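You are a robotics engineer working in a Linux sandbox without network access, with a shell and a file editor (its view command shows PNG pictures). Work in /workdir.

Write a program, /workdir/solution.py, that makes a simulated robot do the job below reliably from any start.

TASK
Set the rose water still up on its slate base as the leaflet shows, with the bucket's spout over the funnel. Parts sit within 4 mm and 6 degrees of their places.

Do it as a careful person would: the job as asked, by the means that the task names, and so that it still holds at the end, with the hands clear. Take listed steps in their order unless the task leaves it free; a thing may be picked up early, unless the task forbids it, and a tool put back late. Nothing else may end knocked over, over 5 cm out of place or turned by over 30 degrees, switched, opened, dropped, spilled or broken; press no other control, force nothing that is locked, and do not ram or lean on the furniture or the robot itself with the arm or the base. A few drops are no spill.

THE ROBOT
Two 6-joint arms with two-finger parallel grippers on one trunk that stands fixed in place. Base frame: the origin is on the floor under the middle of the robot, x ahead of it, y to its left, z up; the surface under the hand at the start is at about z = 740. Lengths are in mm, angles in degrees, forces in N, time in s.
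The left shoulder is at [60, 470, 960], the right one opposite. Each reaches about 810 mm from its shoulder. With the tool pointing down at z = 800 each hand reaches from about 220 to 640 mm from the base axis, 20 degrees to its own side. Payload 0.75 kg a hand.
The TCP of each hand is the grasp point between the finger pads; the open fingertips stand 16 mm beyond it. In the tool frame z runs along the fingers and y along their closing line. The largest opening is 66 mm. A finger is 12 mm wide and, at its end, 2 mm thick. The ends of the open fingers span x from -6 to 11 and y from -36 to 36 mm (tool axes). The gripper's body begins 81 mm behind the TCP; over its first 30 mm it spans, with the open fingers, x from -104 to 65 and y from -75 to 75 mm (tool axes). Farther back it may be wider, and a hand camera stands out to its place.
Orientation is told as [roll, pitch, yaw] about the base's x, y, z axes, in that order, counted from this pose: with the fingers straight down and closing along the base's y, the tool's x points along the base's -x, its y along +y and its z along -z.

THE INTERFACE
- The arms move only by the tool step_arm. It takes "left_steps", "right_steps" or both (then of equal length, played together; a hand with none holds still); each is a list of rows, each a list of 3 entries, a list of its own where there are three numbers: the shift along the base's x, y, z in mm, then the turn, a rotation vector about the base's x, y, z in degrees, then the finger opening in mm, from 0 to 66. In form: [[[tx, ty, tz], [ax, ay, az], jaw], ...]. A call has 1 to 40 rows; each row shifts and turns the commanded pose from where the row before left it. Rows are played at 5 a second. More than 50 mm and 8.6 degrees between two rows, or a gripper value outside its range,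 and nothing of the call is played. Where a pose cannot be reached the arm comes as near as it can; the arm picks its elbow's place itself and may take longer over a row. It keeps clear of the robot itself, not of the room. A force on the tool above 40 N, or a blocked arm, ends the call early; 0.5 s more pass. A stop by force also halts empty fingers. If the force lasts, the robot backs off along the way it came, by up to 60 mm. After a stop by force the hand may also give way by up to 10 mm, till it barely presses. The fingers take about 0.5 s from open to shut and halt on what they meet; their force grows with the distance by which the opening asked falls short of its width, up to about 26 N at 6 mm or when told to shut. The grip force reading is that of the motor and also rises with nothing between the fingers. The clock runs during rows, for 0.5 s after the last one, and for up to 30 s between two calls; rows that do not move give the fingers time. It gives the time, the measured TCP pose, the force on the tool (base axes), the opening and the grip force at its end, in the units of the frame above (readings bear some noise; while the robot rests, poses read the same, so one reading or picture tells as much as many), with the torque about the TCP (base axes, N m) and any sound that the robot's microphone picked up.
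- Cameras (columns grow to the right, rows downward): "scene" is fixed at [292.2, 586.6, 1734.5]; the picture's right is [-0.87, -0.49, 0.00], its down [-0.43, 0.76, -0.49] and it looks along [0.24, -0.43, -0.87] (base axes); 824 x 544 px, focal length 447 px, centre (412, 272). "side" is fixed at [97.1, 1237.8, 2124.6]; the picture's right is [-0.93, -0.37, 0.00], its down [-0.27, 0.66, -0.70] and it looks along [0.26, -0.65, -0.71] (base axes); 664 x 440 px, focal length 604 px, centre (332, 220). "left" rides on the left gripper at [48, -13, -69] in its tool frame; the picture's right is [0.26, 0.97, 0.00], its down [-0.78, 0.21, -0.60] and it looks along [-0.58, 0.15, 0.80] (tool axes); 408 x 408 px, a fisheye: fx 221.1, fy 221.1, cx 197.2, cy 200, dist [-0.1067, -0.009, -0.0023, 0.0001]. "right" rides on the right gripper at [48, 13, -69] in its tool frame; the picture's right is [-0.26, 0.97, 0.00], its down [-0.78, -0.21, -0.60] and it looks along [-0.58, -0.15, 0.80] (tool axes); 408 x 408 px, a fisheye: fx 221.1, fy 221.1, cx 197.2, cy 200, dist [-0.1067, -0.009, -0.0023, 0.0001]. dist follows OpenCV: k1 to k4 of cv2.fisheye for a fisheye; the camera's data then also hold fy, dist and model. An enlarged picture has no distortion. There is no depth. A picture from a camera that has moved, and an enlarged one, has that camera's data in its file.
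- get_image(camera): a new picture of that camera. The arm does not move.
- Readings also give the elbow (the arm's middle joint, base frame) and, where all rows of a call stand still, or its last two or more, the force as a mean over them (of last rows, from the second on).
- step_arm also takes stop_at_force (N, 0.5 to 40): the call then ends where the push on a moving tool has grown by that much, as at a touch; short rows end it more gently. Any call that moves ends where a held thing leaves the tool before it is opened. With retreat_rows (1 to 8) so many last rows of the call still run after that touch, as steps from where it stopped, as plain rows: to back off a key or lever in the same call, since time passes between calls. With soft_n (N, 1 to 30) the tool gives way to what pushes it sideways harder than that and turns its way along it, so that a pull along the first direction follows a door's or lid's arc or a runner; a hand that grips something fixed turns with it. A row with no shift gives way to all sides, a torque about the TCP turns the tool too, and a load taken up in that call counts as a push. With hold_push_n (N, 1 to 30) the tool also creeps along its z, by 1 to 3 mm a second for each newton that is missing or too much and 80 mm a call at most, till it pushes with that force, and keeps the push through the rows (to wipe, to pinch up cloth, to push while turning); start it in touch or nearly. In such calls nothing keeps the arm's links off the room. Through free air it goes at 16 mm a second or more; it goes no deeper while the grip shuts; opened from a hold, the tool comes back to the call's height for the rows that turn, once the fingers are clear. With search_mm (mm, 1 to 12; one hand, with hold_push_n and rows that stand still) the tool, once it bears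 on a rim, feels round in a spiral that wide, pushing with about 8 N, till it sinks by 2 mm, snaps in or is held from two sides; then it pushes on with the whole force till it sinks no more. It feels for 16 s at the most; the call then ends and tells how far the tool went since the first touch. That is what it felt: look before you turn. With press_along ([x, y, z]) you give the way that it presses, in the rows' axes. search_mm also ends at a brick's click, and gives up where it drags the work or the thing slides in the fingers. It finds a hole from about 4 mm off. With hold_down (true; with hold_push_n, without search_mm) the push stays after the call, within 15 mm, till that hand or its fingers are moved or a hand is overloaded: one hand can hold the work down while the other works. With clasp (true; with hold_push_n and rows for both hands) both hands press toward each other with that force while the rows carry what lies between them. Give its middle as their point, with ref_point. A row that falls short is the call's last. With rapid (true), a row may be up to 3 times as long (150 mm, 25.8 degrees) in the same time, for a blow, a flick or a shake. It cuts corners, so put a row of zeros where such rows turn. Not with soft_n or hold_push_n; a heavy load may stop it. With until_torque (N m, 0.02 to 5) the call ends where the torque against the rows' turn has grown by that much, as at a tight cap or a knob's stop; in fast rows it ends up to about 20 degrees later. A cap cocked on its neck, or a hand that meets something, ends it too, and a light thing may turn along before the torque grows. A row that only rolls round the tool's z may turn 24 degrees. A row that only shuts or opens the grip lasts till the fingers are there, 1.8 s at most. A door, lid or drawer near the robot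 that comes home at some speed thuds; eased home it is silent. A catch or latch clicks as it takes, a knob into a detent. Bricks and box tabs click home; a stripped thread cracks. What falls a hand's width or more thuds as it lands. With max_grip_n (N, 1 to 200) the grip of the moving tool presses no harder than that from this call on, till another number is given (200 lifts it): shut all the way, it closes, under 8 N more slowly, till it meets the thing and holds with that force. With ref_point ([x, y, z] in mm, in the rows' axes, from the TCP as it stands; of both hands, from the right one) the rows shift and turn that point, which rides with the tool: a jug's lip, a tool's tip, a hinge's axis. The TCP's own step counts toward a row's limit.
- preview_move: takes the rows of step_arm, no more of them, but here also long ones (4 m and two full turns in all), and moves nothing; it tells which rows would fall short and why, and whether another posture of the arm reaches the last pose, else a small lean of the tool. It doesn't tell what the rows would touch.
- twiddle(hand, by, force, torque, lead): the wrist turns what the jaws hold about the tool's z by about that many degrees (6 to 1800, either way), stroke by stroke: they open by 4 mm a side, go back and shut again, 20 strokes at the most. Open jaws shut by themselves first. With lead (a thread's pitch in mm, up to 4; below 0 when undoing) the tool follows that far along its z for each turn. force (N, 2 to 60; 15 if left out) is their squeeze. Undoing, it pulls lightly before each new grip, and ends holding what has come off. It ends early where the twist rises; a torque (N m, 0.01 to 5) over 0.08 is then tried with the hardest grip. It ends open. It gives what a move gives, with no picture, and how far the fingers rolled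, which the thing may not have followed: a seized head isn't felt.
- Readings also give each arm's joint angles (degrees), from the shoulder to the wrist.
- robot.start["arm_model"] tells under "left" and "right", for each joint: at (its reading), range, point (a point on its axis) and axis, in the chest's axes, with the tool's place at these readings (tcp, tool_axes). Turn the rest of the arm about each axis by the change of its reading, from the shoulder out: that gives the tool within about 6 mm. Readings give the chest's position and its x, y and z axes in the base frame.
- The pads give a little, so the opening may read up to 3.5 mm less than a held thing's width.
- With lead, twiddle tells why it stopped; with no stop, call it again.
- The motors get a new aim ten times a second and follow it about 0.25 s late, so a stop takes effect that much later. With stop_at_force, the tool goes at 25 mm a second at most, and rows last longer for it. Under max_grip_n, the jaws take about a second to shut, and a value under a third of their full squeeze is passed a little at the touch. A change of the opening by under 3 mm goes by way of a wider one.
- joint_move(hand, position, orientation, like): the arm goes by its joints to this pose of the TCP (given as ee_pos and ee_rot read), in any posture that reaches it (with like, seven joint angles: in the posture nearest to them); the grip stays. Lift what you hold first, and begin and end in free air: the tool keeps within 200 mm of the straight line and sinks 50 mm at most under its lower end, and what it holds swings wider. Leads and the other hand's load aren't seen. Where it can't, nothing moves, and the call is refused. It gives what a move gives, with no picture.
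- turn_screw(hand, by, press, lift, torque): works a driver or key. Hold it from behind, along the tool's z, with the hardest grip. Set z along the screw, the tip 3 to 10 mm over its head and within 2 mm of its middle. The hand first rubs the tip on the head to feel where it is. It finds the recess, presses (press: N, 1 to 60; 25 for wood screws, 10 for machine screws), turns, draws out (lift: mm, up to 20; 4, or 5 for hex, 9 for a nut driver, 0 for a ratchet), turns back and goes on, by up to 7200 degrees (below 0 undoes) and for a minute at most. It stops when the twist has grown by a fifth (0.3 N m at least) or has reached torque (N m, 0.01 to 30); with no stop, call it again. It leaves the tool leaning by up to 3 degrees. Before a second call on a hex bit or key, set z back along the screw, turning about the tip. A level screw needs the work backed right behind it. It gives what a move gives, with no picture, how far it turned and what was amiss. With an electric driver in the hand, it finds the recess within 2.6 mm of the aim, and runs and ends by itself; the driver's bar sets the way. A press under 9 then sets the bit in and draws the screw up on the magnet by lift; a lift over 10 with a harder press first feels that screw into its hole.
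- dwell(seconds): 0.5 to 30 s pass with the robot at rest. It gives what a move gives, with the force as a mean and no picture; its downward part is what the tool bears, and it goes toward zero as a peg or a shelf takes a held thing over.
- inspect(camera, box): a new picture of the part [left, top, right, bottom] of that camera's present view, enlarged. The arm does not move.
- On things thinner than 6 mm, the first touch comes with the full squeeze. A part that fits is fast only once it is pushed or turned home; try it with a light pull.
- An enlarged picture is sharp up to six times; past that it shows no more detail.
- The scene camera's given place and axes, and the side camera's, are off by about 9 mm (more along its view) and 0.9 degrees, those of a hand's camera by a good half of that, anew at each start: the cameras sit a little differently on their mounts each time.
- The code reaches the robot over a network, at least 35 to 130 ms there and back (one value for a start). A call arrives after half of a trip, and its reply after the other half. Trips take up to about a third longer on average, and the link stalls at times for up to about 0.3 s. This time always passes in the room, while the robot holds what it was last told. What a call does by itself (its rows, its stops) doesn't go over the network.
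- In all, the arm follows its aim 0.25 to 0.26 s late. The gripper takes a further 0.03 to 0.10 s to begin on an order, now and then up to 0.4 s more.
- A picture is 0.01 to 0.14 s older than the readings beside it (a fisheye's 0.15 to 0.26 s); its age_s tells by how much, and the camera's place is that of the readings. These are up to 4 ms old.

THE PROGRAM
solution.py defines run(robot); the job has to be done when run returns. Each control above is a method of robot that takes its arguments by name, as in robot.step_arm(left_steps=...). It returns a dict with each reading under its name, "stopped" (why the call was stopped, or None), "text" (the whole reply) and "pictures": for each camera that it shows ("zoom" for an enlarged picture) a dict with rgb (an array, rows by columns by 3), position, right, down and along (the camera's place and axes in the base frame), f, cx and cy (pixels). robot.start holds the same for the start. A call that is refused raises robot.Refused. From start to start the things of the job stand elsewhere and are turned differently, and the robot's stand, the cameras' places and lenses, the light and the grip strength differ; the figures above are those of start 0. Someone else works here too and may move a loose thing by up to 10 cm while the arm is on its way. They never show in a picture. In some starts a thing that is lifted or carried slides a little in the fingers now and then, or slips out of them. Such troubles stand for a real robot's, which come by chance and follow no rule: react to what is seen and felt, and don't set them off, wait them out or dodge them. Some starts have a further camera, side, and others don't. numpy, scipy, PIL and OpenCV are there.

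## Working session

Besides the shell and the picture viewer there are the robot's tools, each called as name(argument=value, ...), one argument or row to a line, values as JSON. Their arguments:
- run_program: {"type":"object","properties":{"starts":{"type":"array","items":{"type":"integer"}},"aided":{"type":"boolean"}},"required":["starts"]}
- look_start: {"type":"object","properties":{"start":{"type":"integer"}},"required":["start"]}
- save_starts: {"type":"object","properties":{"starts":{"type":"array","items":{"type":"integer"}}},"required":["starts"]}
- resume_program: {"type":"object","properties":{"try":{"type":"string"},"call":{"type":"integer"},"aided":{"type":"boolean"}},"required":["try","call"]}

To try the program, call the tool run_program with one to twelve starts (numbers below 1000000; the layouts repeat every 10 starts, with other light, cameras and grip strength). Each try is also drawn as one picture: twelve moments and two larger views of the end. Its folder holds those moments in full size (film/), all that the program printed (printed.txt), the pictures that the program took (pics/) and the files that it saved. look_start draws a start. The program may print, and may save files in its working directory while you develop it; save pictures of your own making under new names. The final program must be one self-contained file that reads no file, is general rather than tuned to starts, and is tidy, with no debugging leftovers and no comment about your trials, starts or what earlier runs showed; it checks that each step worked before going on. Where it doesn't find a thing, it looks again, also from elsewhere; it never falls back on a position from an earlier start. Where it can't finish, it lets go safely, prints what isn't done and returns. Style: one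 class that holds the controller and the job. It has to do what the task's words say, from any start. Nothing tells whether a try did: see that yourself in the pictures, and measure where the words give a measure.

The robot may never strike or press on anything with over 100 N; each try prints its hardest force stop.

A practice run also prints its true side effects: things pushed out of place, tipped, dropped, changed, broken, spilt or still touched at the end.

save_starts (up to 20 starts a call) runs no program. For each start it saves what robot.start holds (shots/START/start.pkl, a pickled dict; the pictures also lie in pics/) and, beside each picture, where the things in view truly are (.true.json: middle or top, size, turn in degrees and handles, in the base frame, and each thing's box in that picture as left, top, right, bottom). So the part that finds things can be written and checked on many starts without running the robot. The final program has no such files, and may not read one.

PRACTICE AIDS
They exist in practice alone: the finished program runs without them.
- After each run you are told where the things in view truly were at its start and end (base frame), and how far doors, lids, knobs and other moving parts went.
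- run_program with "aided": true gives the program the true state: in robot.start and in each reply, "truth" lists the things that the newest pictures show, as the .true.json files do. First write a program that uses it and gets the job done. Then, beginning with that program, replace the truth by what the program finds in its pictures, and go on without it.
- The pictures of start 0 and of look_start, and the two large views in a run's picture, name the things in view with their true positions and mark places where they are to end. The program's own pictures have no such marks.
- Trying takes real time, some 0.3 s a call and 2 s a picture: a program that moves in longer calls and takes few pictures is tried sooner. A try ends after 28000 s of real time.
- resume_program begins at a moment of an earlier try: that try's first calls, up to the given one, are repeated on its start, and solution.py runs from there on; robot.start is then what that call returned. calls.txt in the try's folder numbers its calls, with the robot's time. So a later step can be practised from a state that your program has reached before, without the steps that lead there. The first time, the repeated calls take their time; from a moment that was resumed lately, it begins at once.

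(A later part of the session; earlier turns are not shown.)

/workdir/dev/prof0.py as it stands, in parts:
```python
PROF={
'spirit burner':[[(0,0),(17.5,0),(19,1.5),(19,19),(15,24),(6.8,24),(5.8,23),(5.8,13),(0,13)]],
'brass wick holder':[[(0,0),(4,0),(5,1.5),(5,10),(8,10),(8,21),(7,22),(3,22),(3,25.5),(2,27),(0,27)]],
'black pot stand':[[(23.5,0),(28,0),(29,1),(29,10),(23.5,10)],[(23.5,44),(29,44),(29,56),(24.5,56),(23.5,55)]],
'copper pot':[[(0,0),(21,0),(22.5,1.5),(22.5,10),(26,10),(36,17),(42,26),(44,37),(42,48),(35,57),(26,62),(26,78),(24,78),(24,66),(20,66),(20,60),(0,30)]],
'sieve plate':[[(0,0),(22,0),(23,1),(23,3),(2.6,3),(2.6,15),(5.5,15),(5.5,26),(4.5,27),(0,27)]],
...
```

View /workdir/view/a.png

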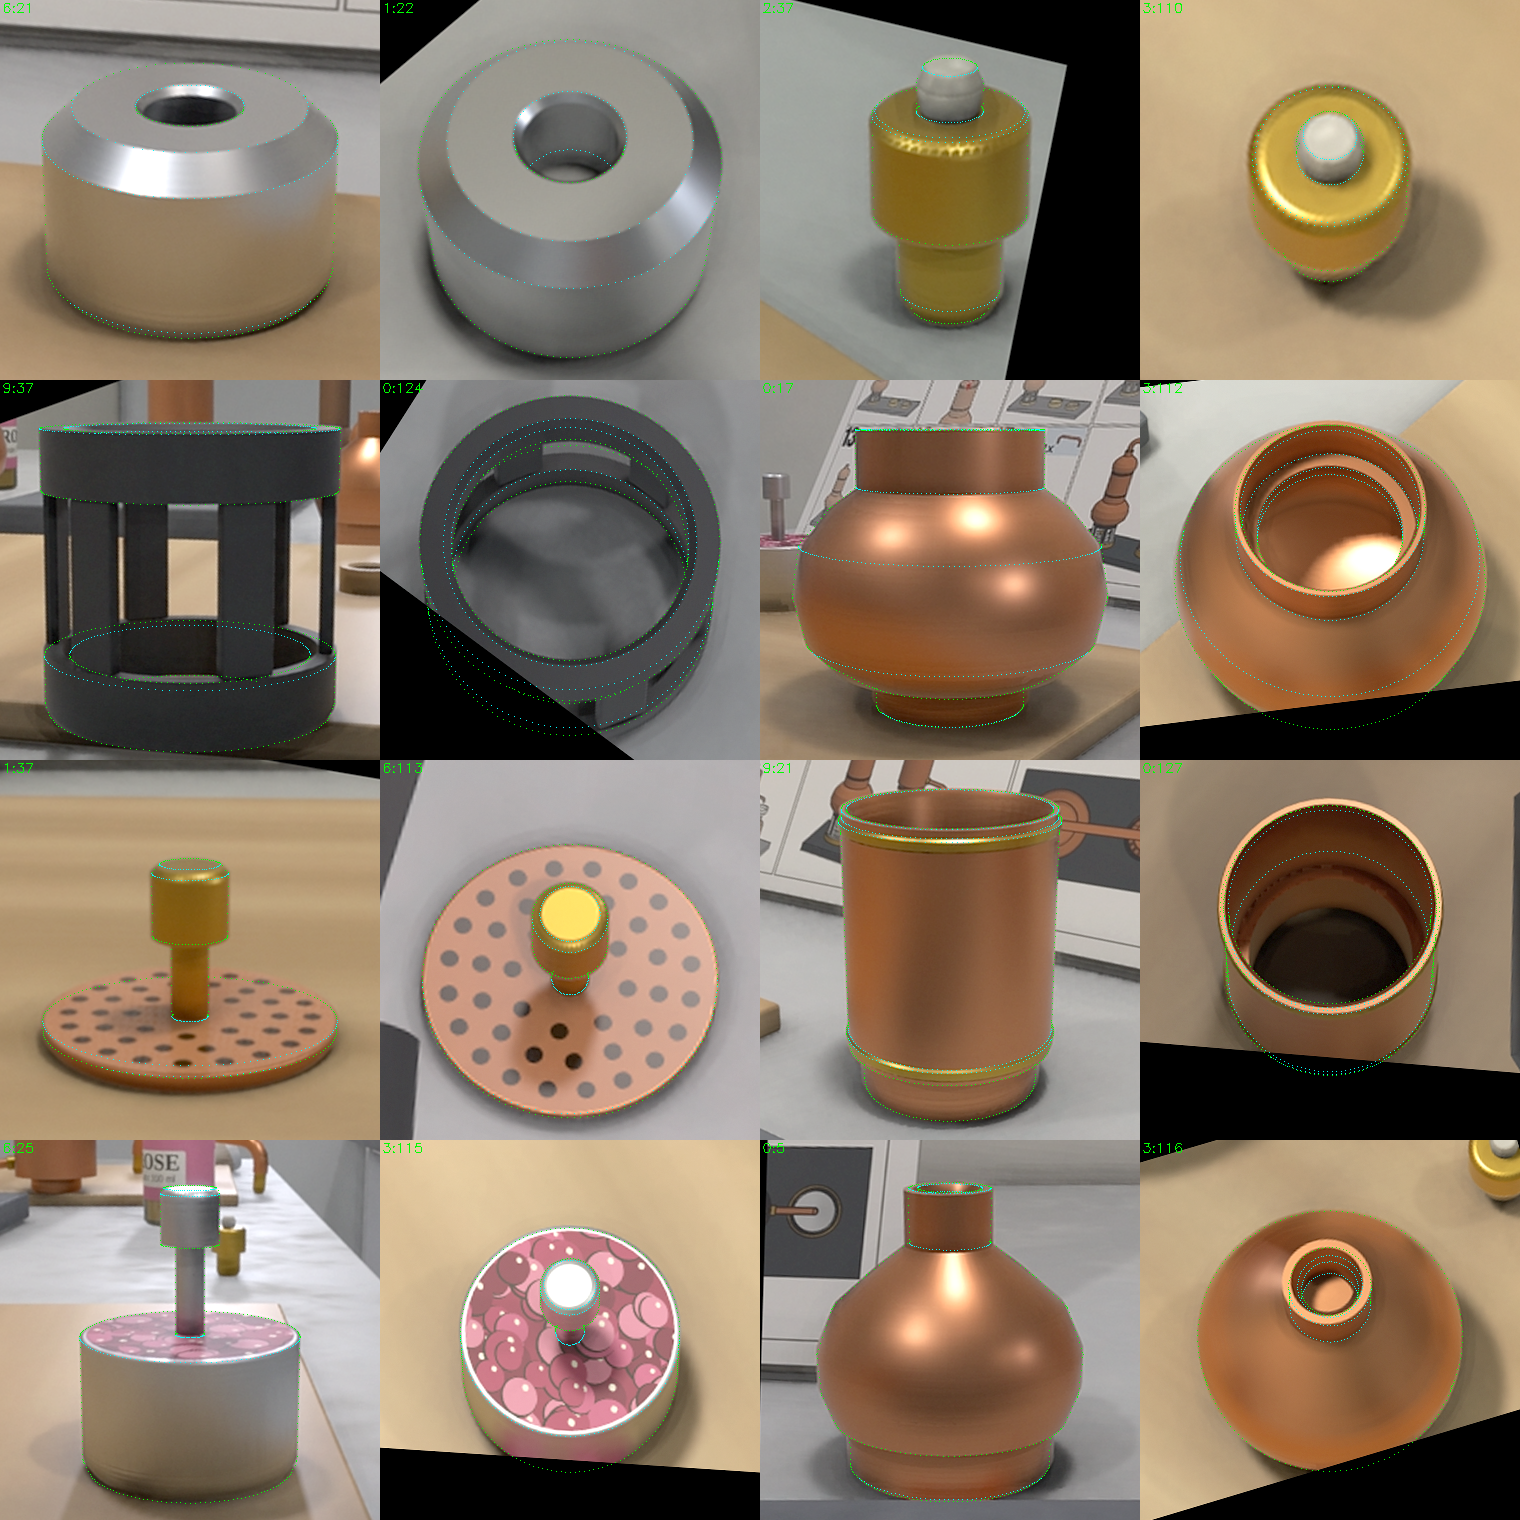

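```bash
cd /workdir; export OMP_NUM_THREADS=1 OPENBLAS_NUM_THREADS=1; cat >> dev/prof0.py <<'E'
PROF.update({
'spirit burner':[[(0,0),(17.5,0),(19,2),(19,20),(15,24),(7,24),(6,22.8),(6,11),(0,11)]],
'brass wick holder':[[(0,0),(4,0),(5.1,2),(5.1,11),(8,11),(8,22),(7,23),(3.4,23),(3.4,25.3),(2.6,27),(0,27)]],
'copper pot':[[(0,0),(20,0),(21.4,2),(21.4,10),(27,10),(40,18),(44,33),(42,46.5),(33.3,56.6),(26,62.2),(26,78),(24.2,78),(24.2,63),(20.2,63),(20.2,59),(0,30)]],
'sieve plate':[[(0,0),(21.7,0),(22.8,1.2),(22.8,3),(2.8,3),(2.8,16),(5.8,16),(5.8,26),(4.8,27),(0,27)]],
'copper column':[[(0,0),(21,0),(22.5,2),(22.5,11.5),(26,11.5),(26,13),(26.6,13.5),(26.6,15.5),(26,16),(26,66.5),(26.6,67),(26.6,69),(26,69.5),(26,72),(24.2,72),(24.2,30),(20.5,30),(20.5,1),(0,1)]],
'onion dome':[[(0,0),(21,0),(22.5,2),(22.5,11.5),(25.8,11.5),(28.3,18),(29,26.4),(25.6,36),(18.5,42.5),(8.7,50.3),(8.7,62),(7,62),(6,60.4),(6,50),(0,50)]],
})
E
(python3 dev/fitprof.py burner wick 'copper pot' sieve column dome > /tmp/o1; mv view/a.png view/b.png) & sleep 1; sed 's/view\/a.png/view\/c.png/' dev/fitprof.py > dev/fp2.py; python3 dev/fp2.py bottle funnel pillar bucket coil; wait; cat /tmp/o1 | cut -d'#' -f1
```

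```text
'rose water bottle': [[(0.0, 0.0), (18.5, 0.0), (22.0, 2.3), (22.0, 60.9), (19.4, 70.0), (8.8, 78.0), (8.8, 92.0), (6.2, 92.0), (6.2, 70.0), (0.0, 70.0)]] ,# 3:54=0.65 3:58=0.66 3:117=0.66 6:82=0.67 6:86=0.56 6:117=0.74 9:79=0.69 9:83=0.64 9:118=0.51 0:130=0.39
'drip funnel': [[(0.0, -0.0), (3.9, -0.0), (5.4, 3.3), (5.4, 16.3), (22.0, 34.1), (22.0, 43.0), (22.0, 43.0), (22.0, 34.0), (2.3, 17.3), (0.0, 17.3)]] ,# 3:62=0.50 3:66=0.64 3:118=0.79 9:55=0.75 9:59=0.77 9:119=0.70 0:131=0.82
'wooden pillar': [[(0.0, -0.0), (21.2, -0.0), (21.7, 0.5), (21.7, 23.0), (15.7, 34.2), (15.7, 112.7), (26.0, 124.4), (26.0, 136.0), (19.7, 136.0), (18.3, 134.4), (18.3, 127.4), (0.0, 127.4)]] ,# 6:66=0.76 6:70=0.75 6:119=0.75 9:46=0.64 9:51=0.71 9:120=0.68 0:132=0.46
'cooling bucket': [[(0.0, 0.0), (17.8, 0.0), (17.6, 1.3), (17.6, 9.0), (29.1, 9.0), (29.1, 76.4), (29.6, 81.5), (28.7, 83.0), (27.5, 83.0), (27.5, 12.6), (0.0, 12.6)]] ,# 3:46=0.67 3:50=0.75 3:120=0.68 6:74=0.63 6:78=0.67 6:120=0.68 9:71=0.74 9:75=0.70 9:121=0.50 0:133=0.64
'cooling coil': [[(0.0, -0.0), (23.8, -0.0), (25.5, 1.7), (25.5, 3.2), (24.9, 4.7), (24.9, 55.8), (21.4, 60.7), (18.0, 56.9), (18.0, 3.8), (0.0, 3.8)], [(0.0, 67.2), (3.8, 67.2), (8.9, 75.6), (8.9, 93.0), (6.4, 93.0), (5.3, 91.2), (5.3, 82.2), (0.0, 82.2)]] ,# 3:78=0.64 3:82=0.64 3:121=0.63 6:50=0.61 6:54=0.58 6:121=0.58 9:87=0.54 9:91=0.62 9:122=0.27 0:134=0.60
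'spirit burner': [[(0.0, -0.0), (17.7, -0.0), (19.0, 1.5), (19.0, 19.8), (15.1, 24.0), (6.9, 24.0), (6.7, 22.7), (6.7, 9.3), (0.0, 9.3)]] ,
'brass wick holder': [[(0.0, 0.0), (3.9, 0.0), (5.3, 2.2), (5.3, 11.0), (8.0, 11.0), (8.0, 22.0), (7.6, 22.4), (3.5, 22.4), (3.5, 25.3), (2.8, 27.0), (0.0, 27.0)]] ,
'copper pot': [[(0.0, -0.0), (21.1, -0.0), (22.2, 2.2), (22.2, 10.4), (28.8, 10.4), (40.5, 18.9), (44.0, 32.7), (41.4, 46.6), (33.4, 56.7), (26.1, 62.2), (26.1, 78.0), (24.8, 78.0), (24.8, 61.2), (20.0, 61.2), (20.0, 61.1), (0.0, 30.0)]] ,
'sieve plate': [[(0.0, -0.0), (20.2, -0.0), (22.8, 3.0), (22.8, 3.1), (2.8, 3.1), (2.8, 16.3), (5.8, 16.3), (5.8, 25.9), (4.7, 27.0), (0.0, 27.0)]] ,
'copper column': [[(0.0, -0.0), (22.2, -0.0), (22.5, 2.1), (22.5, 11.6), (26.1, 11.6), (26.1, 12.0), (26.6, 13.1), (26.6, 15.9), (26.3, 15.8), (26.3, 67.5), (26.6, 68.0), (26.6, 69.6), (25.5, 69.5), (25.5, 72.0), (24.6, 72.0), (24.6, 28.3), (21.1, 28.3), (21.1, -1.0), (0.0, -1.0)]] ,
'onion dome': [[(0.0, -0.0), (21.6, -0.0), (22.3, 0.7), (22.3, 11.7), (25.8, 11.7), (28.4, 18.3), (29.0, 26.7), (25.3, 36.4), (18.5, 42.6), (9.5, 50.1), (9.5, 62.0), (7.5, 62.0), (5.7, 59.6), (5.7, 50.1), (0.0, 50.1)]] ,
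```

View /workdir/view/c.png

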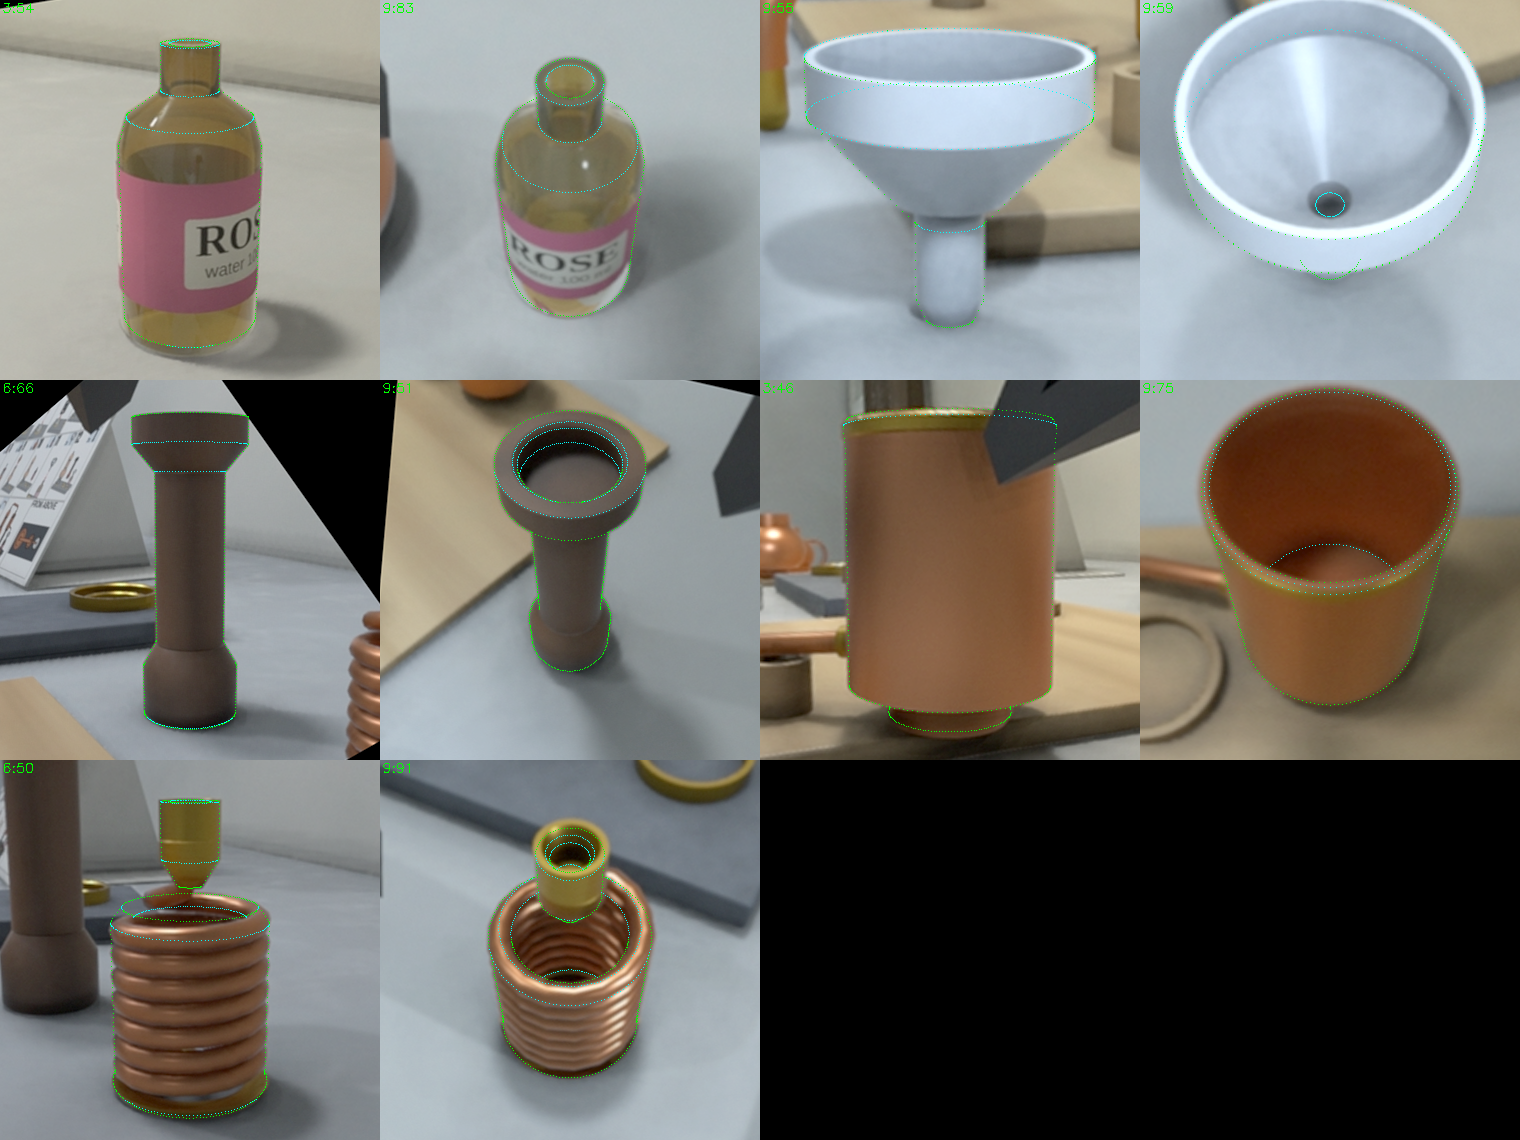

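```bash
cd /workdir; ls -la . dev runs view | head -120
```

```text
.:
total 48
drwxr-xr-x  8 agent agent 4096 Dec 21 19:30 .
drwxr-xr-x 22 root  root  4096 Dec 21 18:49 ..
drwxr-xr-x  2 agent agent 4096 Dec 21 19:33 dev
drwxr-xr-x  2 agent agent 4096 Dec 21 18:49 pics
drwxr-xr-x 16 agent agent 4096 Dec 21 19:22 runs
drwxr-xr-x 22 agent agent 4096 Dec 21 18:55 shots
-rw-r--r--  1 agent agent 9127 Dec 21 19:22 solution.py
drwxr-xr-x  3 agent agent 4096 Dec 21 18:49 start0
drwxr-xr-x  2 agent agent 4096 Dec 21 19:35 view

dev:
total 60
drwxr-xr-x 2 agent agent 4096 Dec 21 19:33 .
drwxr-xr-x 8 agent agent 4096 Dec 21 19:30 ..
-rw-r--r-- 1 agent agent 2446 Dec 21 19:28 closeups.py
-rw-r--r-- 1 agent agent 1333 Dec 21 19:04 exp1.py
-rw-r--r-- 1 agent agent  678 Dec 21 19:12 exp2.py
-rw-r--r-- 1 agent agent 4491 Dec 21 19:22 exp3.py
-rw-r--r-- 1 agent agent 6929 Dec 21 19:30 fitprof.py
-rw-r--r-- 1 agent agent 6929 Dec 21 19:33 fp2.py
-rw-r--r-- 1 agent agent 2548 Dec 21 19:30 geo0.py
-rw-r--r-- 1 agent agent 4636 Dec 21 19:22 kin.py
-rw-r--r-- 1 agent agent 2597 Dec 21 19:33 prof0.py

runs:
total 64
drwxr-xr-x 16 agent agent 4096 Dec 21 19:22 .
drwxr-xr-x  8 agent agent 4096 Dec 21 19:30 ..
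drwxr-xr-x  4 agent agent 4096 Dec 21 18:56 002_start0
drwxr-xr-x  4 agent agent 4096 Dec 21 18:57 003_start0
drwxr-xr-x  4 agent agent 4096 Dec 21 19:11 004_start0
drwxr-xr-x  4 agent agent 4096 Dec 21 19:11 004_start10
drwxr-xr-x  4 agent agent 4096 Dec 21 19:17 005_start0
drwxr-xr-x  4 agent agent 4096 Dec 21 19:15 005_start1
drwxr-xr-x  4 agent agent 4096 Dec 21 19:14 005_start10
drwxr-xr-x  4 agent agent 4096 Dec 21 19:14 005_start2
drwxr-xr-x  4 agent agent 4096 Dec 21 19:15 005_start20
drwxr-xr-x  4 agent agent 4096 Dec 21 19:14 005_start7
drwxr-xr-x  4 agent agent 4096 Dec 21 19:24 006_start10
drwxr-xr-x  4 agent agent 4096 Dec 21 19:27 006_start3
drwxr-xr-x  4 agent agent 4096 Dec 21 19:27 006_start6
drwxr-xr-x  4 agent agent 4096 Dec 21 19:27 006_start9

view:
total 13240
drwxr-xr-x 2 agent agent    4096 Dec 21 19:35 .
drwxr-xr-x 8 agent agent    4096 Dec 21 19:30 ..
-rw-r--r-- 1 agent agent 1875714 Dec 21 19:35 b.png
-rw-r--r-- 1 agent agent 1544733 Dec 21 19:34 c.png
-rw-r--r-- 1 agent agent 2397842 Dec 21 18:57 g0.png
-rw-r--r-- 1 agent agent 2410794 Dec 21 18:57 g1.png
-rw-r--r-- 1 agent agent 2333173 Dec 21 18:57 g2.png
-rw-r--r-- 1 agent agent 2975874 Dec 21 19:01 leaf.png
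```

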